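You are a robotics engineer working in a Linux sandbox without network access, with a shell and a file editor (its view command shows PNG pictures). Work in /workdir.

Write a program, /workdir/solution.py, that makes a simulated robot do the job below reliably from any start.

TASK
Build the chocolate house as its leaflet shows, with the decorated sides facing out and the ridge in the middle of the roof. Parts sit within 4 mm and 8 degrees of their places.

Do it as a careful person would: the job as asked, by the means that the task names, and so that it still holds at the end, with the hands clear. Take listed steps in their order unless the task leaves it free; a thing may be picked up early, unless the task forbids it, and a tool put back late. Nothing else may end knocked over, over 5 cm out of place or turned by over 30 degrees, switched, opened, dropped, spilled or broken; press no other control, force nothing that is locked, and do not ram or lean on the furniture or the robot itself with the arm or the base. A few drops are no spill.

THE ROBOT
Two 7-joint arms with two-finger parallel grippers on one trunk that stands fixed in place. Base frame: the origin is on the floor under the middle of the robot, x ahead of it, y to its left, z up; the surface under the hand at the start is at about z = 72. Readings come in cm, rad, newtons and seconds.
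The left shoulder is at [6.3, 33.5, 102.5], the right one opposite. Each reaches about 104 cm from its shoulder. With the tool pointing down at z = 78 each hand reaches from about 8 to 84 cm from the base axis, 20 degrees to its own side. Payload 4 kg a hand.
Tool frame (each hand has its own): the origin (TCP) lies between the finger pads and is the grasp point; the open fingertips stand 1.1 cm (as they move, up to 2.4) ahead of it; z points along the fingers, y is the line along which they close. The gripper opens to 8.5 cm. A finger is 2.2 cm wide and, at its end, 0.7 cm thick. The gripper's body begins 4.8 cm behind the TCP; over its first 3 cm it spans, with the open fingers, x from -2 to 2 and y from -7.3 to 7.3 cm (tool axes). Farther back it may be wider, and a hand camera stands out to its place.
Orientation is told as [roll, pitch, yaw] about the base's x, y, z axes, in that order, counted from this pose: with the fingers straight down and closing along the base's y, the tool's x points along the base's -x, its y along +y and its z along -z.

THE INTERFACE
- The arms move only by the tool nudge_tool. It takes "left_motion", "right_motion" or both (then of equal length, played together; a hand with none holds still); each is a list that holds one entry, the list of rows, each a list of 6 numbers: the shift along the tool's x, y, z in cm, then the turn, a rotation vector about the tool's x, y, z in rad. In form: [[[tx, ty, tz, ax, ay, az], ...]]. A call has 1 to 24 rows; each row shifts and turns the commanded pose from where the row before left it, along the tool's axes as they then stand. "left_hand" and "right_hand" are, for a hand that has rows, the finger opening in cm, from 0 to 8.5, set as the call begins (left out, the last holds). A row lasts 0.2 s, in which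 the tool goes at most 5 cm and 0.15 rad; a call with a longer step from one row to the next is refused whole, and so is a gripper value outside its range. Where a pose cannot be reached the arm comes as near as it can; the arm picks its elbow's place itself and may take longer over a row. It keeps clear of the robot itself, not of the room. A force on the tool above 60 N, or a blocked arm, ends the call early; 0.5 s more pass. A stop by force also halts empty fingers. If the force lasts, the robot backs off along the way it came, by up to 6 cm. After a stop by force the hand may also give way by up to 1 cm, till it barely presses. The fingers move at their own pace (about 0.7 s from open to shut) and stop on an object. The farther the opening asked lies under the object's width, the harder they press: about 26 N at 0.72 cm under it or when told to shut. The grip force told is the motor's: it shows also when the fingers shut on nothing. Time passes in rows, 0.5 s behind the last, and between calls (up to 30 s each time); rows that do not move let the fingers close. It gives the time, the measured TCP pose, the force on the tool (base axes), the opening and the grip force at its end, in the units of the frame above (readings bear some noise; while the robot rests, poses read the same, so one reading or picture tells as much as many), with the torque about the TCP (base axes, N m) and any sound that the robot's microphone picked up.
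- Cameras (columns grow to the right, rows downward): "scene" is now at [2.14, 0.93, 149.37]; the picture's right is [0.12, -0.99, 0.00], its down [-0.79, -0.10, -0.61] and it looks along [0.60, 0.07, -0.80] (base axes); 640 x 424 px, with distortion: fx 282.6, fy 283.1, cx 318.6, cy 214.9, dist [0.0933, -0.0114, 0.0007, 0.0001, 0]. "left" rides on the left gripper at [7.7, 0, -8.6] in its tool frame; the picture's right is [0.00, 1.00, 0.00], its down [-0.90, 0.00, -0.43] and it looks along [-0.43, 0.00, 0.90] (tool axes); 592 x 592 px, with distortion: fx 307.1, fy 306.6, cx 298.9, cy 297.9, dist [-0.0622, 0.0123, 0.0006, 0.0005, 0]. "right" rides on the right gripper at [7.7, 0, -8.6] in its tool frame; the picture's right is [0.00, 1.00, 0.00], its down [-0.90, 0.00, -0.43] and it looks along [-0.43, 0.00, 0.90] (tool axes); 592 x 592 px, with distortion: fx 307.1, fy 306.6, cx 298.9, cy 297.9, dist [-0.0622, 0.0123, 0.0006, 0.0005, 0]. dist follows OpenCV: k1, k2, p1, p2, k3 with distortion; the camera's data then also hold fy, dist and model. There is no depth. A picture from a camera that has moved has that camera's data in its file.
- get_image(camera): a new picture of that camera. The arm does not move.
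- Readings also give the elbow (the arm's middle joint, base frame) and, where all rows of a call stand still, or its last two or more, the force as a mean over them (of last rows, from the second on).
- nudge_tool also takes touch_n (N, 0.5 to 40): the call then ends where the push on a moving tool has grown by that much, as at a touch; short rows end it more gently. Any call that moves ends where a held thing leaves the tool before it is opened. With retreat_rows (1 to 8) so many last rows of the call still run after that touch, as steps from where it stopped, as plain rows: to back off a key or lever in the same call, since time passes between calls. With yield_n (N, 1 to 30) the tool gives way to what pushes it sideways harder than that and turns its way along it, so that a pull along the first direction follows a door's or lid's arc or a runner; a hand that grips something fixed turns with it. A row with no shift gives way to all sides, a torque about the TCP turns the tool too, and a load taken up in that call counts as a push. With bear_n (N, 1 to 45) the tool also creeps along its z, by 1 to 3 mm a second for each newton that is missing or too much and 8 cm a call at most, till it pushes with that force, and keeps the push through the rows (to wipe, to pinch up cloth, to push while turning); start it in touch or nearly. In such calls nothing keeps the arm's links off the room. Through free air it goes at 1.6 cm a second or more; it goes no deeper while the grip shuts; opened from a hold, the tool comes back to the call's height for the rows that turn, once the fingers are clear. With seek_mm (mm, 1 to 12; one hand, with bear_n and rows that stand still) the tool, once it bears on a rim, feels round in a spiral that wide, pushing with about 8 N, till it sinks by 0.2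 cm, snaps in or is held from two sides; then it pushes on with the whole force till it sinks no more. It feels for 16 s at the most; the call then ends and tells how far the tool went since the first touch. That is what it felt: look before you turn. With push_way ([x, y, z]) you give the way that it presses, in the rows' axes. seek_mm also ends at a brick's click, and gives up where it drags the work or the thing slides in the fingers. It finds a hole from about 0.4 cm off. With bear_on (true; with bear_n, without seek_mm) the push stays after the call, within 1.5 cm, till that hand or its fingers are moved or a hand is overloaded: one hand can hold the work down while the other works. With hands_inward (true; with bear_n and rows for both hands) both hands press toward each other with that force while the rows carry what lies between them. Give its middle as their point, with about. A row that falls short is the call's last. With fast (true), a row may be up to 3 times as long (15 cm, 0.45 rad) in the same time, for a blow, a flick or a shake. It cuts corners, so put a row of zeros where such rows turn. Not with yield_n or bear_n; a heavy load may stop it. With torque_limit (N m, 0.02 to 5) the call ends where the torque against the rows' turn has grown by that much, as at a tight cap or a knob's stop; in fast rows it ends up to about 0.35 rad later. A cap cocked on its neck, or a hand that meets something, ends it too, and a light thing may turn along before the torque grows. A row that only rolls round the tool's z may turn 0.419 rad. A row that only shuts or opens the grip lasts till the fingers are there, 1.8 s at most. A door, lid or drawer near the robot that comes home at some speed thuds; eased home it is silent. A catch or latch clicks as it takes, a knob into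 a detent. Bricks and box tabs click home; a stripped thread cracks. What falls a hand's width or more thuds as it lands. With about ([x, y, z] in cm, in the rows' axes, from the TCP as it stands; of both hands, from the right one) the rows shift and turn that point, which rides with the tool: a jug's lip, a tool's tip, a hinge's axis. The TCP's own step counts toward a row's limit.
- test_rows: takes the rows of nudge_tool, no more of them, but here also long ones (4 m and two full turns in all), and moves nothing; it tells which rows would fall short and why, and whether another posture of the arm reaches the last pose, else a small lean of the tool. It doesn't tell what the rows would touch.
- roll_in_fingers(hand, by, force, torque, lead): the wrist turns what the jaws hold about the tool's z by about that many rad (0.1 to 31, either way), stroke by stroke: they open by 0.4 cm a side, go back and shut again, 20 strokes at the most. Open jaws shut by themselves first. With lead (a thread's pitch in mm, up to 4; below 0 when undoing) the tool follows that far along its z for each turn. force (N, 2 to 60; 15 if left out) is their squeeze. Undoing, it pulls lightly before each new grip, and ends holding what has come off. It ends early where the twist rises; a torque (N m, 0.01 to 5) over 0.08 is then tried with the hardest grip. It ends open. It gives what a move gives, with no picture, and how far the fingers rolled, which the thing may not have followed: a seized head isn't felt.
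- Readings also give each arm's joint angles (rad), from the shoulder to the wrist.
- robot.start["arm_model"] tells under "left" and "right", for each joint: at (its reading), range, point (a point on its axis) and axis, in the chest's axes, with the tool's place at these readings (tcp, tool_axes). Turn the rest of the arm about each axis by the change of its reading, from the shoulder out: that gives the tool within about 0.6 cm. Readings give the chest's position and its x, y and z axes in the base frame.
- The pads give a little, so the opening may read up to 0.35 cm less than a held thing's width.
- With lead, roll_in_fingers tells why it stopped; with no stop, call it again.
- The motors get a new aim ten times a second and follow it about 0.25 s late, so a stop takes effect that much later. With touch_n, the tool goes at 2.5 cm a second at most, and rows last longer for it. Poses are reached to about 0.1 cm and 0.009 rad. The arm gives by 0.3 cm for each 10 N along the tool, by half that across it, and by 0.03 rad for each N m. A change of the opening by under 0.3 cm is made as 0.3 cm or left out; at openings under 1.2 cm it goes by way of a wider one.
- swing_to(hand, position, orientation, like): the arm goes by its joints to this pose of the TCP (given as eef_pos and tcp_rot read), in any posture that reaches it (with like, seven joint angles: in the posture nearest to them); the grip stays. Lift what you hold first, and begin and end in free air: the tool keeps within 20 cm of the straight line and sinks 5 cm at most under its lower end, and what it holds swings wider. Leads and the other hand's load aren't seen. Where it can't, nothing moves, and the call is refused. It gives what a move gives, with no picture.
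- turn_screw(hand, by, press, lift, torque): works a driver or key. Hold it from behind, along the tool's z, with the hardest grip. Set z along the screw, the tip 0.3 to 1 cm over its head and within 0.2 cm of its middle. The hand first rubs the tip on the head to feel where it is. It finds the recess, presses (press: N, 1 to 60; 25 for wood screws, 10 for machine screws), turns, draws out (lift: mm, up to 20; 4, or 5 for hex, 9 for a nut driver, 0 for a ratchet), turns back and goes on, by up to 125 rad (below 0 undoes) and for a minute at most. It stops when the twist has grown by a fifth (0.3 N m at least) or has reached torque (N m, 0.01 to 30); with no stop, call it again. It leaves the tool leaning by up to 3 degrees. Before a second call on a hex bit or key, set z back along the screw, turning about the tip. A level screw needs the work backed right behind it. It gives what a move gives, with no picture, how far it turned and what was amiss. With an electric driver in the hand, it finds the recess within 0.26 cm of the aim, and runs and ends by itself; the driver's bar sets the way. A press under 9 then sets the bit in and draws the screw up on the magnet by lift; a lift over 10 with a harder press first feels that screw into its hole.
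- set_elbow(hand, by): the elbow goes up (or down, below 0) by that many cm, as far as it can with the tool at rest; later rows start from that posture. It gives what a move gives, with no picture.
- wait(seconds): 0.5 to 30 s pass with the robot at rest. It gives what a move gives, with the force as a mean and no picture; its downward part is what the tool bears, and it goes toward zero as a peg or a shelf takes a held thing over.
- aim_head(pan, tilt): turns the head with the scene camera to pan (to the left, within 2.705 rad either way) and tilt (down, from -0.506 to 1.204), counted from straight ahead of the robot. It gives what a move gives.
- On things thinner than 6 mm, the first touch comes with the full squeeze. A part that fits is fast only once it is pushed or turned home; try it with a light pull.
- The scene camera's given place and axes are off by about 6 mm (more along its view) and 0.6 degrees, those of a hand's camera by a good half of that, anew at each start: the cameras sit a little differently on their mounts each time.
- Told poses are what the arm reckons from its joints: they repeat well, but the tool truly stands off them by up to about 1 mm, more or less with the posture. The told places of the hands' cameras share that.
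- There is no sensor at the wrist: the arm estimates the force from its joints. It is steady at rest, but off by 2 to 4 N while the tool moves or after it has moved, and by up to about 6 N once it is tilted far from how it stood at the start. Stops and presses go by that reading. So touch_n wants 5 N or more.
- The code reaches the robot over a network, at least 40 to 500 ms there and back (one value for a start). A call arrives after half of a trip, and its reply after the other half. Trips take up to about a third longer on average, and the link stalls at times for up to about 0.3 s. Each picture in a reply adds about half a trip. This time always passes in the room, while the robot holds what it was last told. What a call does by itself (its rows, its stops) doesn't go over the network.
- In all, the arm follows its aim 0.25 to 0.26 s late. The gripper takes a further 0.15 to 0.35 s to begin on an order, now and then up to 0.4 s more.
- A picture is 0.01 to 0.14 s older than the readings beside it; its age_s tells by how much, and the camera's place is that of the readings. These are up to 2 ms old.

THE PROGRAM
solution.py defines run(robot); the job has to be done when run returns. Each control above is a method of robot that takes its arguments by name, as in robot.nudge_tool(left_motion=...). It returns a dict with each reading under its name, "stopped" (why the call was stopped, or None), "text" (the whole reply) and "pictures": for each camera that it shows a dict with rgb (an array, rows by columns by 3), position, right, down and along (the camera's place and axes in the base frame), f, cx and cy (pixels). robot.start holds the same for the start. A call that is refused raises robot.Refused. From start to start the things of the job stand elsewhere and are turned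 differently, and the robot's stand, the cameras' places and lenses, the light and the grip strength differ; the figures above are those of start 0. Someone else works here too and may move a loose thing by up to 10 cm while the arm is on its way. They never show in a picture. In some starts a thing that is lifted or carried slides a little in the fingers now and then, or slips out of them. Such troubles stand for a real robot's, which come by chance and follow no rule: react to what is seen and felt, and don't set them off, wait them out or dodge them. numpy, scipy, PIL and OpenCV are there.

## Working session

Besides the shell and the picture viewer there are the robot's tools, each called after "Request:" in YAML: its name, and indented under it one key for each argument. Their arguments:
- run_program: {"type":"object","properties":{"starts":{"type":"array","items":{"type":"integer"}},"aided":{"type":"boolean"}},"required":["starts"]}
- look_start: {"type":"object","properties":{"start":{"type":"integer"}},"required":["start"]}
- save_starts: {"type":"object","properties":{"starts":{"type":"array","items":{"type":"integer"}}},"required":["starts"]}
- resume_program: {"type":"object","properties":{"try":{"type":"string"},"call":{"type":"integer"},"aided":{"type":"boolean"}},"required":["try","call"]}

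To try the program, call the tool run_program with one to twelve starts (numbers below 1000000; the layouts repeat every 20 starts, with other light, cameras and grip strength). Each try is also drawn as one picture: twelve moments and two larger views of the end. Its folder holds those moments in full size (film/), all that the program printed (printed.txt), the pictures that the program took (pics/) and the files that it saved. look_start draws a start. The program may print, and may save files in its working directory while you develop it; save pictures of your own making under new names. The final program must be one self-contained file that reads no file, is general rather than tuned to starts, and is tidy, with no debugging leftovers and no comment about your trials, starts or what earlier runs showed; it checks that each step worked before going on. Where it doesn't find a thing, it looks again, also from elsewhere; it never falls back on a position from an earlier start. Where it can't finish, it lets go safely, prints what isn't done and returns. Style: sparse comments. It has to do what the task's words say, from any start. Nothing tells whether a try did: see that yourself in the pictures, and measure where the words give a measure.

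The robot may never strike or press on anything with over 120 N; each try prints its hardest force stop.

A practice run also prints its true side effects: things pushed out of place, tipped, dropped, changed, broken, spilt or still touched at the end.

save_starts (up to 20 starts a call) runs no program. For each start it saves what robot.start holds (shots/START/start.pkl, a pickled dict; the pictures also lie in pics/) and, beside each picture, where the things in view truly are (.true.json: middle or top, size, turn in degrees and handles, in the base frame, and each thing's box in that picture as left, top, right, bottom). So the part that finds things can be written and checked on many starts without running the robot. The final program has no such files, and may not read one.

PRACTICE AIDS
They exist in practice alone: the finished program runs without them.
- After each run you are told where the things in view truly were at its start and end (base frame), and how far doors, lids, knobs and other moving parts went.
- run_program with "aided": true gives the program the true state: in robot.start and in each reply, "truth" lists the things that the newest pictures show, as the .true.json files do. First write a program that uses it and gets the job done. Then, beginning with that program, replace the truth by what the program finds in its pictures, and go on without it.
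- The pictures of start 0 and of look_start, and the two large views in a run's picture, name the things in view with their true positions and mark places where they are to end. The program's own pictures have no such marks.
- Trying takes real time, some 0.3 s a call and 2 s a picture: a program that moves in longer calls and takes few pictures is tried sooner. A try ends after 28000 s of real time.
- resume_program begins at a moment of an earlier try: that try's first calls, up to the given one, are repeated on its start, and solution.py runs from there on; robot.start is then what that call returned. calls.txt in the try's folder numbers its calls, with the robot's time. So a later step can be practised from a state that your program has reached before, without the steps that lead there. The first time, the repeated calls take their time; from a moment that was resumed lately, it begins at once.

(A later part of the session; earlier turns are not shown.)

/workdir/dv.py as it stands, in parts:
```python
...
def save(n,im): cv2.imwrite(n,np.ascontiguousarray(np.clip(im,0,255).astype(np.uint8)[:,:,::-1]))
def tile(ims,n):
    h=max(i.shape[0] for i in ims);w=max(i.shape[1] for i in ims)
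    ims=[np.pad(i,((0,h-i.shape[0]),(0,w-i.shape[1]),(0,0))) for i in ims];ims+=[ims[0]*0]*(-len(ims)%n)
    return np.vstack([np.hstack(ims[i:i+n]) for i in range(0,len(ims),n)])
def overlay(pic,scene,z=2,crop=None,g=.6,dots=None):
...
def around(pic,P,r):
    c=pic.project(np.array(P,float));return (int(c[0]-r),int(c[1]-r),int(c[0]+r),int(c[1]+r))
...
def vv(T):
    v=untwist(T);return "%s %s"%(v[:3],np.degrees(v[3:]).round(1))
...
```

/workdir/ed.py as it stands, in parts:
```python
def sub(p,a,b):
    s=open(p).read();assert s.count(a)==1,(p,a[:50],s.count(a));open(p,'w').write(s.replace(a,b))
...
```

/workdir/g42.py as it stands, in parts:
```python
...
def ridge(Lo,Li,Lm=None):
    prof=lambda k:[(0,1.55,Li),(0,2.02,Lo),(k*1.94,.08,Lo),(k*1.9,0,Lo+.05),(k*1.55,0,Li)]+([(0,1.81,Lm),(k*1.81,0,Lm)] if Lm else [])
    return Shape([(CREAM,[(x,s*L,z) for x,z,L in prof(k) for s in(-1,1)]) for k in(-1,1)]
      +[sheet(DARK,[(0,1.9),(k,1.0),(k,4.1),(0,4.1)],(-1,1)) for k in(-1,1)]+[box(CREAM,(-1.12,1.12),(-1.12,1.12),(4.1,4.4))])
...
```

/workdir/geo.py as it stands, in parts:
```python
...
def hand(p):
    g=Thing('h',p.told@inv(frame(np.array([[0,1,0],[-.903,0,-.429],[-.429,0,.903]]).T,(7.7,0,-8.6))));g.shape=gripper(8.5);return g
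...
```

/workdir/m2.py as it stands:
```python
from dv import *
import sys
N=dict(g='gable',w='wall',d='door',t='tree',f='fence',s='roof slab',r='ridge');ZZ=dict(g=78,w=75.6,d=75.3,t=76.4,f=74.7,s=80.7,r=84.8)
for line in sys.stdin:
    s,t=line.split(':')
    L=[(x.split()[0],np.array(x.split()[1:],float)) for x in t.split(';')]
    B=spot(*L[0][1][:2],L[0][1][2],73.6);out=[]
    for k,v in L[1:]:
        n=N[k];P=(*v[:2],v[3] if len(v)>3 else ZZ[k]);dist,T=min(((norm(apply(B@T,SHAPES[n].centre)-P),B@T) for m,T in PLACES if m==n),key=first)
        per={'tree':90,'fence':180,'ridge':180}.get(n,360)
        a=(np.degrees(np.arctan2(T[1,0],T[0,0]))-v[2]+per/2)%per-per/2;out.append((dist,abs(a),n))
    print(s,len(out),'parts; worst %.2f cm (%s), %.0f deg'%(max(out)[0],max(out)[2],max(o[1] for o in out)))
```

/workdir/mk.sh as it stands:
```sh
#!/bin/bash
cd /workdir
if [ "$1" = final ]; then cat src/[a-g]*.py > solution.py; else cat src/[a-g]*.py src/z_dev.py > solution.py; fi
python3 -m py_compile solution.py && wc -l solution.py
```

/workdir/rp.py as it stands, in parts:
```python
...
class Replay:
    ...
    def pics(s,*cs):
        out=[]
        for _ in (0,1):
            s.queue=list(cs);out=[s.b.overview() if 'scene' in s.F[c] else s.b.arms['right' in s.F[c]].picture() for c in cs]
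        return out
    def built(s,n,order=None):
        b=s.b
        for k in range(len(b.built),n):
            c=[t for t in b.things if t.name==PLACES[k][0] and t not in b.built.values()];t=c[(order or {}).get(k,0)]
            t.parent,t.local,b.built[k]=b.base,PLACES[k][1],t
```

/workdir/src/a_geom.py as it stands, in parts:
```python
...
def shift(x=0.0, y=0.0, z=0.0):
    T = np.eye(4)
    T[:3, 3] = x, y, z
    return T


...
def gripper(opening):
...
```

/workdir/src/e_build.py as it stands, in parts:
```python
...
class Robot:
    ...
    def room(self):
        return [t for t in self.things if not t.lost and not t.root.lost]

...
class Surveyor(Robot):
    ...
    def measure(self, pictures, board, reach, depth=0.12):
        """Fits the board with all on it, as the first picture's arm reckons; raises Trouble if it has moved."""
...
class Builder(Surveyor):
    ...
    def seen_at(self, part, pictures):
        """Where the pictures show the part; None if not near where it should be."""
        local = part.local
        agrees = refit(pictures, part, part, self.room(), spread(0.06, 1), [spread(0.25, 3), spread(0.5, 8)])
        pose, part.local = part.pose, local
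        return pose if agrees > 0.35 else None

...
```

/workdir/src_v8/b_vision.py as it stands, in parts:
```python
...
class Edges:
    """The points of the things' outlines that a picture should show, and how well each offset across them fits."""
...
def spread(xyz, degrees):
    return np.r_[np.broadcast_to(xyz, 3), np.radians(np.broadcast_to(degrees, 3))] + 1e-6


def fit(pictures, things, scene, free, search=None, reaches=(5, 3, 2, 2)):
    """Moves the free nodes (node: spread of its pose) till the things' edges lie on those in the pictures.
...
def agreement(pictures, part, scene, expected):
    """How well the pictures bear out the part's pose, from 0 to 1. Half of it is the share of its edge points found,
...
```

```bash
cd /workdir && cat > g47.py <<'E'
from rp import *
import sys
for d in sorted(glob.glob('runs/033*'))[int(sys.argv[1])::2]:
        r=Replay(d[5:]);b=r.b;r.built(12);ridge=b.things[-1]
        for a in b.arms:a.hand.shape=gripper(8.5)
        P=r.pics(*sorted(r.F)[-2:])
        for _ in range(2):
            with suppress(Trouble):b.measure(P,b.base,.6)
        T=b.seen_at(ridge,P);l=ridge.local;o=[]
        for y in np.arange(-.3,.51,.1):
            ridge.local=l@shift(y=y);f=fit(P,[ridge],b.room(),{ridge:spread((.06,0,.06),.5)},None,(3,2));o.append('%.1f:%.2f'%(y,agreement(P,ridge,b.room(),0)))
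        ridge.local=l
        print(d[-3:],vv(inv(ridge.pose)@T),*o,flush=True)
        if d[-3:] in('968','842'):
            ridge.local=inv(b.base.pose)@T
            save('v/r%s.png'%d[-3:],tile([overlay(p,b.room(),4,around(p,ridge.middle,90),dots=Edges(p,[ridge],b.room())) for p in P],2))
E
export OMP_NUM_THREADS=1; timeout 560 python3 g47.py 0 & timeout 560 python3 g47.py 1; wait; python3 -c "
import cv2,numpy as np
cv2.imwrite('v/a.png',np.vstack([cv2.imread('v/r%s.png'%k) for k in (968,842)]))"; ls runs/033_start968
```

```text
821 [-0.03 -0.03  0.1 ] [-0.   0.1 -0.1] -0.3:0.45 -0.2:0.46 -0.1:0.64 0.0:0.83 0.1:0.67 0.2:0.53 0.3:0.41 0.4:0.35 0.5:0.34
800 [-0.04 -0.04  0.1 ] [-0.2 -0.1 -0.2] -0.3:0.50 -0.2:0.47 -0.1:0.63 0.0:0.78 0.1:0.61 0.2:0.55 0.3:0.47 0.4:0.50 0.5:0.48
863 [ 0.04 -0.03  0.1 ] [-0.  -0.1  0.1] -0.3:0.46 -0.2:0.38 -0.1:0.73 0.0:0.93 0.1:0.44 0.2:0.45 0.3:0.43 0.4:0.40 0.5:0.38
842 [-0.02  0.07  0.05] [0.4 0.3 0.2] -0.3:0.32 -0.2:0.34 -0.1:0.42 0.0:0.39 0.1:0.57 0.2:0.52 0.3:0.58 0.4:0.43 0.5:0.39
905 [ 0.04 -0.04  0.1 ] [ 0.  -0.1  0.1] -0.3:0.40 -0.2:0.44 -0.1:0.59 0.0:0.72 0.1:0.52 0.2:0.38 0.3:0.32 0.4:0.35 0.5:0.35
884 [-0.01 -0.    0.02] [-0.  0. -0.] -0.3:0.41 -0.2:0.50 -0.1:0.56 0.0:0.85 0.1:0.59 0.2:0.41 0.3:0.36 0.4:0.37 0.5:0.40
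947 [ 0.01 -0.    0.03] [ 0.1 -0.   0. ] -0.3:0.51 -0.2:0.46 -0.1:0.45 0.0:0.84 0.1:0.75 0.2:0.45 0.3:0.45 0.4:0.53 0.5:0.50
926 [-0.03 -0.05  0.08] [-0.1  0.2 -0.1] -0.3:0.46 -0.2:0.46 -0.1:0.77 0.0:0.82 0.1:0.51 0.2:0.46 0.3:0.42 0.4:0.40 0.5:0.38
989 [ 0.02 -0.05  0.05] [-0.1 -0.1  0. ] -0.3:0.50 -0.2:0.45 -0.1:0.71 0.0:0.95 0.1:0.57 0.2:0.51 0.3:0.45 0.4:0.45 0.5:0.45
968 [-0.02  0.29  0.12] [ 0.4  0.1 -0.1] -0.3:0.40 -0.2:0.43 -0.1:0.47 0.0:0.47 0.1:0.38 0.2:0.70 0.3:0.84 0.4:0.48 0.5:0.39
calls.txt
film
film.png
pics
printed.txt
solution.py
```

View /workdir/v/a.png

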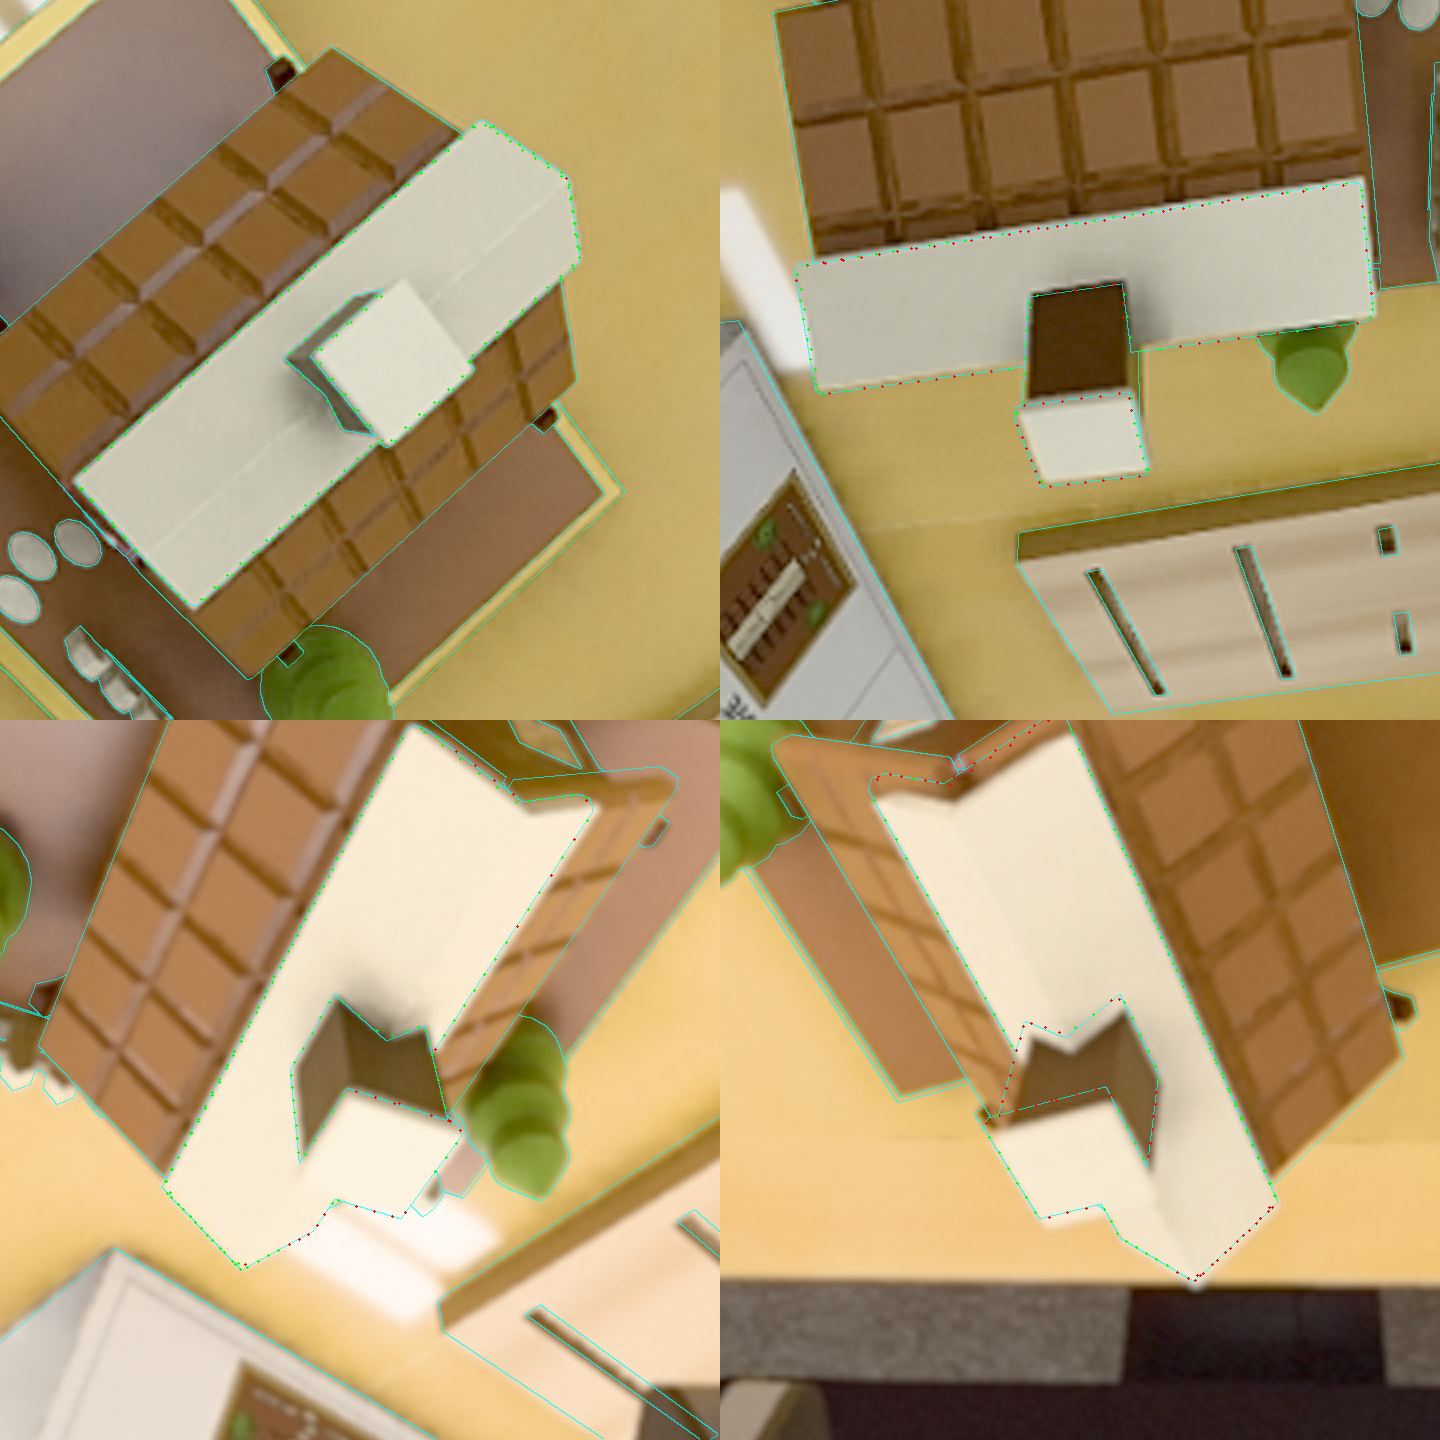

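```bash
cd /workdir && cat > e1.py <<'E'
from ed import *
sub(e,'''        """Where the pictures show the part; None if not near where it should be."""
        local = part.local
''','''        """Where the pictures show the part; None if not near where it should be. Nothing holds the ridge lengthwise."""
        local = part.local
        if part.name == "ridge":
            fit(pictures, [part], self.room(), {part: spread((0.06, 0.25, 0.06), 1)}, [part])
''')
E
python3 e1.py; sed -i 's/for y in np.arange(-.3,.51,.1):/for y in []:/' g47.py; export OMP_NUM_THREADS=1; timeout 560 python3 g47.py 0 & timeout 560 python3 g47.py 1; wait; cat src/z_dev.py
```

```text
821 [-0.04 -0.03  0.1 ] [-0.   0.1 -0.1]
800 [-0.04 -0.05  0.11] [-0.2 -0.1 -0.2]
863 [ 0.04 -0.03  0.11] [-0.  -0.1  0.1]
842 [-0.05  0.24  0.15] [-0.7  0.2 -0.3]
905 [ 0.04 -0.04  0.1 ] [ 0.  -0.1  0.1]
884 [-0.01 -0.    0.02] [-0.  0. -0.]
947 [ 0.01 -0.    0.04] [ 0.1 -0.   0. ]
926 [-0.03 -0.06  0.08] [-0.1  0.2 -0.1]
989 [ 0.02 -0.06  0.06] [-0.  -0.1  0. ]
968 [-0.01  0.29  0.1 ] [ 0.3  0.1 -0.1]

# ---- DEV
import pickle as _pk, time as _tm, traceback as _tb, io as _io
np.set_printoptions(precision=2, suppress=True, linewidth=200)
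_D = dict(npic=0, nfit=0, ncall=0, t=0, truth=None, b=None)
_log = open("log.txt", "w")
def LOG(*a):
    print("[%d %.0fs]" % (_D["ncall"], _D["t"]), *a, file=_log, flush=True)
_CL = ("Shape", "Thing", "Picture", "Arm", "Builder", "Grip", "Seat", "Plan")
def _plain(o, memo):
    if id(o) in memo: return memo[id(o)]
    if isinstance(o, Shape):
        for n, s in SHAPES.items():
            if s is o: return ("@shape", n)
        if hasattr(o, "key"): return ("@gripper", o.key)
    if isinstance(o, (_Robot, Colours)): return None
    if type(o).__name__ in _CL:
        r = memo[id(o)] = {"@": type(o).__name__}
        for k, v in o.__dict__.items():
            r[k] = ("@rgb", o.idx) if k == "rgb" else None if k.startswith("_") else _plain(v, memo)
        return r
    if isinstance(o, dict): return {"@dict": [(_plain(k, memo), _plain(v, memo)) for k, v in o.items()]}
    if isinstance(o, set): return {"@set": [_plain(v, memo) for v in o]}
    if isinstance(o, (list, tuple)): return [_plain(v, memo) for v in o]
    return None if callable(o) else o
_snaps = open("snaps.pkl", "wb")
def SNAP(tag, **k):
    _D["nfit"] += 1
    _pk.dump((_D["nfit"], tag, _plain(dict(k, call=_D["ncall"]), {})), _snaps); _snaps.flush()
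    return _D["nfit"]
_g0 = gripper
def gripper(o):
    s = _g0(o); s.key = o; return s
_pi = Picture.__init__
def _pinit(self, data, *a):
    _pi(self, data, *a); self.idx = _D["npic"]
Picture.__init__ = _pinit
_rng = np.random.default_rng(); _dropped = set(); _said = []
NDROP = 0
_w = np.array([.7, .7, 1, 1, 1.5, 1.3, 1.3, 1, 1.2, 1.2, 1, 1]); DROP_AT = set(_rng.choice(12, NDROP, False, _w / _w.sum()))
MODES = ["hover", "hover", "early"]; MISPLACE = [0.9] * int(NDROP and _rng.random() < .4)
def _maybe_drop(s, n, k):
    b = _D["b"]; arm = next((a for a in b.arms if a.held and a.side + "_motion" in k), None) if n == "nudge_tool" else None
    if not arm or len(b.built) not in DROP_AT: return None
    key = arm.side + "_motion"; rows = k[key][0]; mode = _D.setdefault(("mode", len(b.built)), _rng.choice(MODES))
    if mode == "travel" and (not _D.get("trav") or len(rows) < 6 or "touch_n" in k): return None
    if mode == "hover" and (k.get("touch_n") != 9 or len(rows) < 4): return None
    if mode == "early" and len(rows) < 3: return None
    DROP_AT.discard(len(b.built)); i = int(_rng.integers(1, len(rows)))
    s.r.nudge_tool(**{key: [rows[:i]]}); s.r.nudge_tool(**{key: [rows[i:i + 1 + 2 * (mode == "travel")]], arm.side + "_hand": min(8.5, arm.width + 1.4)})
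    if mode != "travel":
        s.r.nudge_tool(**{key: [[list(arm.pose[2, :3] * 1.5) + [0, 0, 0]] * 3]}); _D["ncall"] += 1
    o = s.r.nudge_tool(**{key: [[[0] * 6] * 4], arm.side + "_hand": 0}); _D["ncall"] += 2
    o["stopped"] = "DEV DROP"; _D["forced"] = 1; print("[%d] DROP" % _D["ncall"], mode, arm.held.name, end="; ")
    return o
def _misplace(s, p):
    if p.part.name == "ridge" and MISPLACE: p.seat.local = p.seat.local @ shift(y=MISPLACE.pop()); print("MISPLACE", end="; ")
class _Robot:
    def __init__(s, r): s.r = r; s.start = r.start; s.Refused = r.Refused
    def __getattr__(s, n):
        def f(**k):
            try: o = _maybe_drop(s, n, k) or getattr(s.r, n)(**k)
            except s.Refused as e:
                LOG("  REFUSED", n, e); raise
            _D["ncall"] += 1; _D["t"] = o.get("time", _D["t"])
            if n == "get_image":
                _D["npic"] += 1
                if "truth" in o: _D["truth"] = o["truth"]; SNAP("truth", idx=_D["npic"], truth=repr(o["truth"]))
            else:
                for arm in _D["b"].arms:
                    h = arm.side
                    if h + "_motion" in k or k.get("hand") == h:
                        e = ""
                        if h + "_motion" in k:
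                            T = arm.pose
                            for r in k[h + "_motion"][0]: T = T @ twist(r)
                            R = Rot.from_euler("xyz", o[h + "_tcp_rot"]).as_matrix() @ DOWN
                            e = "d %s err %s %.1f" % (T[:3, 3] - arm.pose[:3, 3], o[h + "_eef_pos"] - T[:3, 3], apart(T, frame(R))[1])
                        snd = [l for l in o.get("text", "").split("\n") if "sound" in l or "heard" in l]
                        LOG("   ", n[:5], h[0], len(k[h + "_motion"][0]) if h + "_motion" in k else "", np.array(o[h + "_eef_pos"]), e, "q", np.array(o[h + "_joint angles"]), "w", o[h + "_width"], "F", o[h + "_ft_force"], (o["stopped"] or "")[:110], *snd)
            return o
        return f
def _say(a, b):
    if _said[-1:] == [b]: print('.', end='')
    elif 'slipped' in b and _D.pop('forced', 0): pass
    else: print(a, b)
    _said.append(b)
def _wrap(cls, name, pre=None, post=None):
    f = getattr(cls, name) if cls else globals().get(name)
    def g(*a, **k):
        c = pre(*a, **k) if pre else None
        t = _tm.time()
        try: r = f(*a, **k)
        except (Trouble, Stuck) as e:
            if not getattr(e, "seen", 0): e.seen = 1; LOG("TROUBLE in", name, e); _say("[%d] %s:" % (_D["ncall"], name), str(e))
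            raise
        if post: post(c, r, _tm.time() - t, *a, **k)
        return r
    setattr(cls, name, g) if cls else globals().__setitem__(name, g)
def _v(T):
    v = untwist(T); return "%s %s" % (v[:3], np.degrees(v[3:]).round(1))
def _truth(t):
    c = [x for x in _D["truth"] or [] if x["name"].endswith(t.name)]
    if not c: return ""
    x = min(c, key=lambda x: norm(x["centre"] - t.middle))
    return "TRUE off %s yaw %s/%.0f tilt %s/%.0f" % (t.middle - x["centre"], x["yaw"], np.degrees(np.arctan2(t.pose[1, 0], t.pose[0, 0])), x["tilt"], np.degrees(np.arccos(min(1, t.pose[2, 2]))))
def _fit_pre(pictures, things, scene, free, search=None, reaches=(5, 3, 2, 2)):
    return SNAP("fit", pictures=pictures, things=things, scene=scene, free=free, search=search, reaches=reaches), {n: n.local for n in free}
def _fit_post(c, r, dt, pictures, things, scene, free, *a, **k):
    LOG(" fit#%d" % c[0], [p.idx for p in pictures], "%.2f" % share(r), " ".join("%s %d/%d" % (t.name[-5:], *r[t]) for t in things if r[t][1])[:80], "|", "; ".join(n.name[-6:] + " " + _v(inv(c[1][n]) @ n.local) for n in free))
_wrap(None, "fit", _fit_pre, _fit_post)
_wrap(Builder, "__init__", lambda s, r: _D.update(b=s))
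_wrap(Builder, "take", lambda s, p, *a: LOG("TAKE#%d" % SNAP("take", b=s, plan=p), p.part.name, p.arm.side, "cost %.1f" % p.cost, "lean", p.lean, "meet" * bool(p.meeting), "at", p.part.pose[:3, 3], "grip", p.grip.pose[:3, 3], p.grip.pose[:3, 2], p.grip.pose[:3, 1], "q", p.pick_q, "->", p.put_q))
_wrap(Builder, "put", lambda s, p, *a: LOG("PUT#%d" % SNAP("put", b=s, plan=p), p.part.name, p.seat.board.name, p.seat.local[:3, 3], "q", p.put_q, "FACE %.2f" % abs(unit(apply(p.arm.other.pose, p.arm.other.camera[:3, 3]) - p.seat.hover[:3, 3]) @ (p.seat.hover @ inv(p.arm.load[1]))[:3, 1])), lambda c, r, dt, s, p: LOG("DONE", p.part.name, _truth(p.part)))
_wrap(Builder, "put", _misplace)
TILT = 0
def _tilt(s, p):
    part, arm, g = p.part, p.arm, p.grip
    if part.root.name not in STOCK or g.width > 1 or getattr(part, "_t", 0): return
    part._t = 1
    if _rng.random() > TILT: return
    a = _rng.choice([-1, 1]) * 8.0
    tool = lambda l: part.pose @ shift(z=-.4) @ turn("x", l) @ shift(z=.4) @ g.pose
    if min(arm.solve(tool(l), p.pick_q)[1][0] for l in (0, a)) < .03: return
    s.park(arm.other); s.approach(arm, tool(0) @ g.away, p.pick_q, g.opening, 8); s.measure([arm.picture()], part.root, .6)
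    arm.move(tool(0) @ g.away, step=2.0); s.creep(arm, [tool(0)]); arm.set_fingers(0.0); arm.move(tool(a), step=.3); arm.set_fingers(3.0); arm.move(raised(arm.pose, 5), step=.6)
    print("TILT", part.name, a, end="; "); LOG("TILT", part.name, a)
    if _rng.random() < .2: _D["blind"] = 1; print("BLIND", end="; ")
_wrap(Builder, "take", _tilt)
_l0 = Builder.leaning
Builder.leaning = lambda s, *a: 0.0 if _D.pop("blind", 0) else _l0(s, *a)
def _lean_post(c, r, dt, s, part, *a):
    LOG("LEANING %.2f" % r, part.name, _truth(part))
    if r: print("[%d] leans %s %.2f" % (_D["ncall"], part.name, r), end="; ")
_wrap(Builder, "leaning", None, _lean_post)
_wrap(Builder, "post_watcher", None, lambda c, r, dt, s, p: LOG("POSTED", p.watched))
_wrap(Builder, "calibrate", None, lambda c, r, dt, s, arm: LOG("MOUNT", arm.side, _v(arm.mount.local)))
_wrap(Builder, "travel", lambda s, arm, goal, q, *a: _D.update(trav=arm) or LOG("  travel#%d" % SNAP("travel", b=s, arm=arm, goal=goal, q=q, a=a), arm.side, goal[:3, 3], "q", q), lambda *a, **k: _D.update(trav=None))
_wrap(Builder, "watch", None, lambda c, r, dt, s, arm, *a: LOG("  watch %.1fs" % dt, r, (arm.pose @ arm.camera)[:3, 3]))
_wrap(Builder, "locate", lambda s, t, p, reach: SNAP("locate", b=s, thing=t, pictures=p, reach=reach), lambda c, r, dt, s, t, p, reach: LOG("LOCATE#%d %.1fs" % (c, dt), t.name, "%.2f" % r, t.middle, t.pose[:3, 1], _truth(t)))
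_wrap(Builder, "find", None, lambda c, r, dt, s, t: LOG("FOUND", t.name, t.middle, t.pose[:3, 1], t.pose[:3, 2], _truth(t)))
def _hold_post(c, r, dt, s, arm, p):
    LOG(" HOLD#%d" % c[0], "SLID" * r, _v(inv(c[1]) @ arm.held.parent.local), _truth(arm.held))
    if r: print("[%d] slid" % _D["ncall"], arm.held.name, _v(inv(c[1]) @ arm.held.parent.local))
_wrap(Builder, "check_hold", lambda s, arm, p: (SNAP("hold", b=s, arm=arm, pictures=p), arm.held.parent.local), _hold_post)
_wrap(None, "refit", lambda p, part, node, *a: node.local, lambda c, r, dt, p, part, node, *a: LOG(" REFIT %.2f" % r, part.name, "seated" * (node is part), _v(inv(c) @ node.local), _truth(part)))
_wrap(Builder, "check_seated", lambda s, parts, p: LOG("SEATED#%d" % SNAP("seated", b=s, parts=parts, pictures=p)))
_wrap(Builder, "choose", lambda s, p: SNAP("choose", b=s, places=p), lambda c, r, dt, s, p: LOG("CHOOSE#%d %.1fs" % (c, dt)))
_wrap(Builder, "advance"); _wrap(Builder, "review", lambda s, *a: LOG("REVIEW"), lambda c, r, dt, s, *a: [print("REVIEW lost", t.name, end="; ") for t in s.things if t.lost]); _wrap(Builder, "build")
_wrap(Builder, "shove", lambda s, p: print("[%d] PUSH" % _D["ncall"], p.thing.name, p.step[:2], [t.name for t in p.boards], end="; ") or LOG("PUSH", p.thing.name, p.step))
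MOVE = 0
def _move(s, p):
    if _D.setdefault("moveat", _rng.integers(0, 11)) != len(s.built) or _D.get("moved") or not MOVE: return
    _D["moved"] = 1; t = p.part.root if _rng.random() < .6 and p.part.root.shape else s.base
    for k in range(200):
        a, r = _rng.uniform(0, 6.3), _rng.uniform(4, 10); T = shift(r * np.cos(a), r * np.sin(a)) @ t.local @ turn("z", _rng.uniform(-20, 20))
        if all(gap(t.shape, T, o.shape, o.pose, 2) >= 2 for o in s.room() if o.root is not t) and 42 < T[0, 3] < 66: break
    print("[%d] MOVE" % _D["ncall"], t.name, apart(t.local, T)[0].round(1), end="; "); t.local = T
_wrap(Builder, "take", _move)
_run = run
def run(robot):
    t0 = _tm.time(); c0 = _tm.process_time()
    try: _run(_Robot(robot))
    except Exception:
        LOG(_tb.format_exc()); print(_tb.format_exc()[-600:])
    print("DEV built %d calls %d pics %d sim %.0fs real %.0fs cpu %.0fs" % (len(_D["b"].built), _D["ncall"], _D["npic"], _D["t"], _tm.time() - t0, _tm.process_time() - c0))
```

```bash
cd /workdir && ./mk.sh && sed -i 's/MISPLACE = \[0.9\] \* int(NDROP and _rng.random() < .4)/MISPLACE = [0.37 * _rng.choice([-1, 1])]/' solution.py && grep -c "0.37 \* _rng" solution.py
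```

```text
2174 solution.py
1
```

Request:
run_program:
  starts: [842,968,65]
  aided: true

```text
start 842: the program ran to its end; ended at 1054 s after 421 calls; force stops 0; side effects: none; picture: runs/034_start842/film.png
truly, at the start (base frame, cm): chocolate house base middle [49.0, 3.7, 72.8], turned 108.0 degrees; chocolate gable middle [58.7, -22.2, 78.0], turned -92.0 degrees; chocolate gable middle [51.7, -22.0, 78.0], turned -92.0 degrees; chocolate wall middle [44.7, -21.8, 75.6], turned -92.0 degrees; chocolate wall middle [37.7, -21.6, 75.6], turned -92.0 degrees; chocolate door middle [43.6, 24.1, 75.3], turned -92.0 degrees; chocolate tree middle [36.5, 24.0, 76.4], turned -92.0 degrees; chocolate tree middle [33.0, 31.8, 76.4], turned -92.0 degrees; chocolate fence middle [43.9, 32.1, 74.7], turned -92.0 degrees; chocolate fence middle [38.7, 32.3, 74.7], turned -92.0 degrees; chocolate roof slab middle [56.4, 28.6, 76.2], turned -92.0 degrees; chocolate roof slab middle [49.9, 28.8, 76.2], turned -92.0 degrees; chocolate ridge middle [30.8, -14.6, 74.2], turned 176.0 degrees; wall holder middle [48.2, -21.9, 72.8], turned -92.0 degrees; roof holder middle [45.2, 28.9, 72.8], turned -92.0 degrees; chocolate house leaflet middle [74.3, 30.3, 85.3], turned -92.0 degrees
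truly, at the end (base frame, cm): chocolate house base middle [49.0, 3.6, 72.8], turned 108.0 degrees; chocolate gable middle [51.6, 4.4, 78.0], turned 108.0 degrees; chocolate gable middle [42.6, 1.5, 78.0], turned -72.0 degrees; chocolate wall middle [48.5, -1.1, 75.6], turned 19.0 degrees; chocolate tree middle [54.1, -3.4, 76.4], turned -162.0 degrees; chocolate tree middle [48.9, 12.2, 76.4], turned 18.0 degrees; chocolate fence middle [53.9, 10.7, 74.7], turned 108.0 degrees; chocolate fence middle [57.3, 0.8, 74.7], turned -72.0 degrees; chocolate roof slab middle [46.4, 5.4, 80.7], turned -162.0 degrees; chocolate roof slab middle [47.9, 0.5, 80.7], turned 18.0 degrees; chocolate ridge middle [47.2, 2.9, 84.9], turned -72.0 degrees; wide stock bag middle [42.0, 61.0, 76.0], turned 86.0 degrees; roof holder middle [45.1, 28.9, 72.8], turned -92.0 degrees; wall holder middle [48.2, -21.9, 72.8], turned -92.0 degrees; green tea sachet middle [40.5, 76.9, 72.3], turned 111.0 degrees
[215] slid roof slab [0.13 0.1  0.26] [-0.  -1.1  0.1]
MISPLACE; [264] check_seated: the ridge does not sit right
DEV built 12 calls 421 pics 163 sim 1054s real 1096s cpu 248s

start 968: the program ran to its end; ended at 1167 s after 450 calls; force stops 0; side effects: none; picture: runs/034_start968/film.png
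truly, at the start (base frame, cm): chocolate house base middle [58.3, -4.3, 72.8], turned -90.0 degrees; chocolate gable middle [68.3, -30.6, 78.0], turned -99.0 degrees; chocolate gable middle [61.4, -29.5, 78.0], turned -99.0 degrees; chocolate wall middle [54.5, -28.5, 75.6], turned -99.0 degrees; chocolate wall middle [47.6, -27.5, 75.6], turned -99.0 degrees; chocolate door middle [52.7, 20.4, 75.3], turned -84.0 degrees; chocolate tree middle [45.7, 19.3, 76.4], turned -84.0 degrees; chocolate tree middle [41.2, 26.6, 76.4], turned -84.0 degrees; chocolate fence middle [51.9, 28.4, 74.7], turned -84.0 degrees; chocolate fence middle [46.7, 27.9, 74.7], turned -84.0 degrees; chocolate roof slab middle [64.8, 26.5, 76.2], turned -84.0 degrees; chocolate roof slab middle [58.3, 25.9, 76.2], turned -84.0 degrees; chocolate ridge middle [40.9, 8.3, 74.2], turned -168.0 degrees; wall holder middle [57.9, -29.0, 72.8], turned -99.0 degrees; roof holder middle [53.6, 25.4, 72.8], turned -84.0 degrees; chocolate house leaflet middle [84.9, 25.4, 85.3], turned -93.0 degrees
truly, at the end (base frame, cm): chocolate house base middle [58.2, -4.3, 72.8], turned -89.0 degrees; chocolate gable middle [55.5, -4.4, 78.0], turned -89.0 degrees; chocolate door middle [54.4, -4.3, 75.3], turned -89.0 degrees; chocolate tree middle [55.7, -12.6, 76.4], turned -90.0 degrees; chocolate tree middle [55.6, 3.8, 76.4], turned 1.0 degrees; chocolate fence middle [51.3, 0.8, 74.7], turned 91.0 degrees; chocolate fence middle [51.4, -9.6, 74.7], turned 91.0 degrees; chocolate roof slab middle [60.4, -6.9, 80.7], turned 1.0 degrees; chocolate roof slab middle [60.3, -1.7, 80.7], turned -179.0 degrees; chocolate ridge middle [60.3, -4.3, 84.8], turned 91.0 degrees; wide stock bag middle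 [52.0, 56.0, 76.0], turned 86.0 degrees; roof holder middle [53.6, 25.4, 72.8], turned -84.0 degrees; wall holder middle [57.9, -29.0, 72.8], turned -99.0 degrees; green tea sachet middle [50.5, 71.9, 72.3], turned 111.0 degrees; tub lid middle [47.0, 80.5, 77.4], turned 127.0 degrees
[216] slid roof slab [ 0.37 -0.01  0.02] [-0.  -1.4  0.1]
[230] take: the ridge is not where it was
MISPLACE; [283] check_seated: the ridge does not sit right
REVIEW lost ridge; DEV built 12 calls 450 pics 169 sim 1167s real 1157s cpu 261s

start 65: the program ran to its end; ended at 1040 s after 411 calls; force stops 0; side effects: none; picture: runs/034_start65/film.png
truly, at the start (base frame, cm): chocolate house base middle [58.9, 0.9, 72.8], turned -87.0 degrees; chocolate gable middle [66.2, -20.6, 78.0], turned -83.0 degrees; chocolate gable middle [59.2, -21.4, 78.0], turned -83.0 degrees; chocolate wall middle [52.3, -22.3, 75.6], turned -83.0 degrees; chocolate wall middle [45.3, -23.1, 75.6], turned -83.0 degrees; chocolate door middle [56.3, 23.1, 75.3], turned -70.0 degrees; chocolate tree middle [49.8, 20.3, 76.4], turned -70.0 degrees; chocolate tree middle [43.7, 26.3, 76.4], turned -70.0 degrees; chocolate fence middle [53.6, 30.7, 74.7], turned -70.0 degrees; chocolate fence middle [48.7, 28.9, 74.7], turned -70.0 degrees; chocolate roof slab middle [66.6, 32.0, 76.2], turned -70.0 degrees; chocolate roof slab middle [60.5, 29.8, 76.2], turned -70.0 degrees; chocolate ridge middle [43.7, 5.5, 74.2], turned 15.0 degrees; wall holder middle [55.8, -21.8, 72.8], turned -83.0 degrees; roof holder middle [56.0, 28.1, 72.8], turned -70.0 degrees; wide stock bag middle [52.0, 61.0, 76.0], turned 86.0 degrees
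truly, at the end (base frame, cm): chocolate house base middle [58.9, 0.9, 72.8], turned -87.0 degrees; chocolate gable middle [65.6, 1.3, 78.0], turned 93.0 degrees; chocolate gable middle [56.3, 0.7, 78.0], turned -87.0 degrees; chocolate wall middle [60.7, 5.2, 75.6], turned -177.0 degrees; chocolate door middle [55.1, 0.7, 75.3], turned -87.0 degrees; chocolate tree middle [56.8, -7.5, 76.4], turned -177.0 degrees; chocolate tree middle [55.8, 8.9, 76.4], turned 3.0 degrees; chocolate fence middle [51.7, 5.6, 74.7], turned -87.0 degrees; chocolate fence middle [52.3, -4.7, 74.7], turned 94.0 degrees; chocolate roof slab middle [61.2, -1.6, 80.7], turned 3.0 degrees; chocolate roof slab middle [60.7, 3.6, 80.7], turned -177.0 degrees; chocolate ridge middle [61.1, 1.0, 84.8], turned 93.0 degrees; wide stock bag middle [52.0, 61.0, 76.0], turned 86.0 degrees; roof holder middle [56.0, 28.1, 72.8], turned -70.0 degrees
MISPLACE; [252] check_seated: the ridge does not sit right
DEV built 12 calls 411 pics 163 sim 1040s real 1092s cpu 248s
```

```bash
cd /workdir && python3 m2.py <<'E'
842:b 49.0 3.6 108;r 47.2 2.9 -72 84.9;s 46.4 5.4 -162;s 47.9 0.5 18
968:b 58.2 -4.3 -89;r 60.3 -4.3 91;s 60.4 -6.9 1;s 60.3 -1.7 -179
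65:b 58.9 0.9 -87;r 61.1 1.0 93;s 61.2 -1.6 3;s 60.7 3.6 -177
E
./mk.sh final && cp solution.py final_v9.py && rm -rf src_v9 && cp -r src src_v9 && diff final_v8.py final_v9.py; python3 -m pyflakes solution.py 2>&1 | head
```

```text
842 3 parts; worst 0.20 cm (ridge), 0 deg
968 3 parts; worst 0.18 cm (roof slab), 0 deg
65 3 parts; worst 0.21 cm (ridge), 0 deg
2008 solution.py
229c229,230
<     "ridge": Shape([sheet(CREAM, [(0, 1.55), (0, 2.02), (k * 1.94, 0.08), (k * 1.9, 0), (k * 1.55, 0)], (-6, 6))
---
>     "ridge": Shape([(CREAM, [(k * x, end * y, z) for end in (-1, 1) for x, y, z in (
>         (0, 6, 1.55), (0, 6, 1.81), (0, 5.85, 2.02), (1.94, 5.85, 0.08), (1.9, 5.9, 0), (1.81, 6, 0), (1.55, 6, 0))])
1616,1617c1617,1618
<         hold only a plate's rim, or a narrower place than they took."""
<         pads = arm.held.parent
---
>         hold only a plate's rim, or a narrower place than they took. The pads centre the ridge better than its ends show."""
>         pads, name = arm.held.parent, arm.held.name
1627,1628c1628,1629
<             aside, tilt = (0.15, 3) if askew else (0.05, 0.05)
<             close, *wide = (spread((by, aside, by), (tilt, degrees, 0.05 if arm.held.name == "tree" else tilt))
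---
>             aside, tilt = (0.15, 3) if askew else (0 if name == "ridge" else 0.05, 0.05)
>             close, *wide = (spread((by, aside, by), (tilt, degrees, 0.05 if name == "tree" else tilt))
1821c1822
<         """Where the pictures show the part; None if not near where it should be."""
---
>         """Where the pictures show the part; None if not near where it should be. Nothing holds the ridge lengthwise."""
1822a1824,1825
>         if part.name == "ridge":
>             fit(pictures, [part], self.room(), {part: spread((0.06, 0.25, 0.06), 1)}, [part])
python3.13: No module named pyflakes
```

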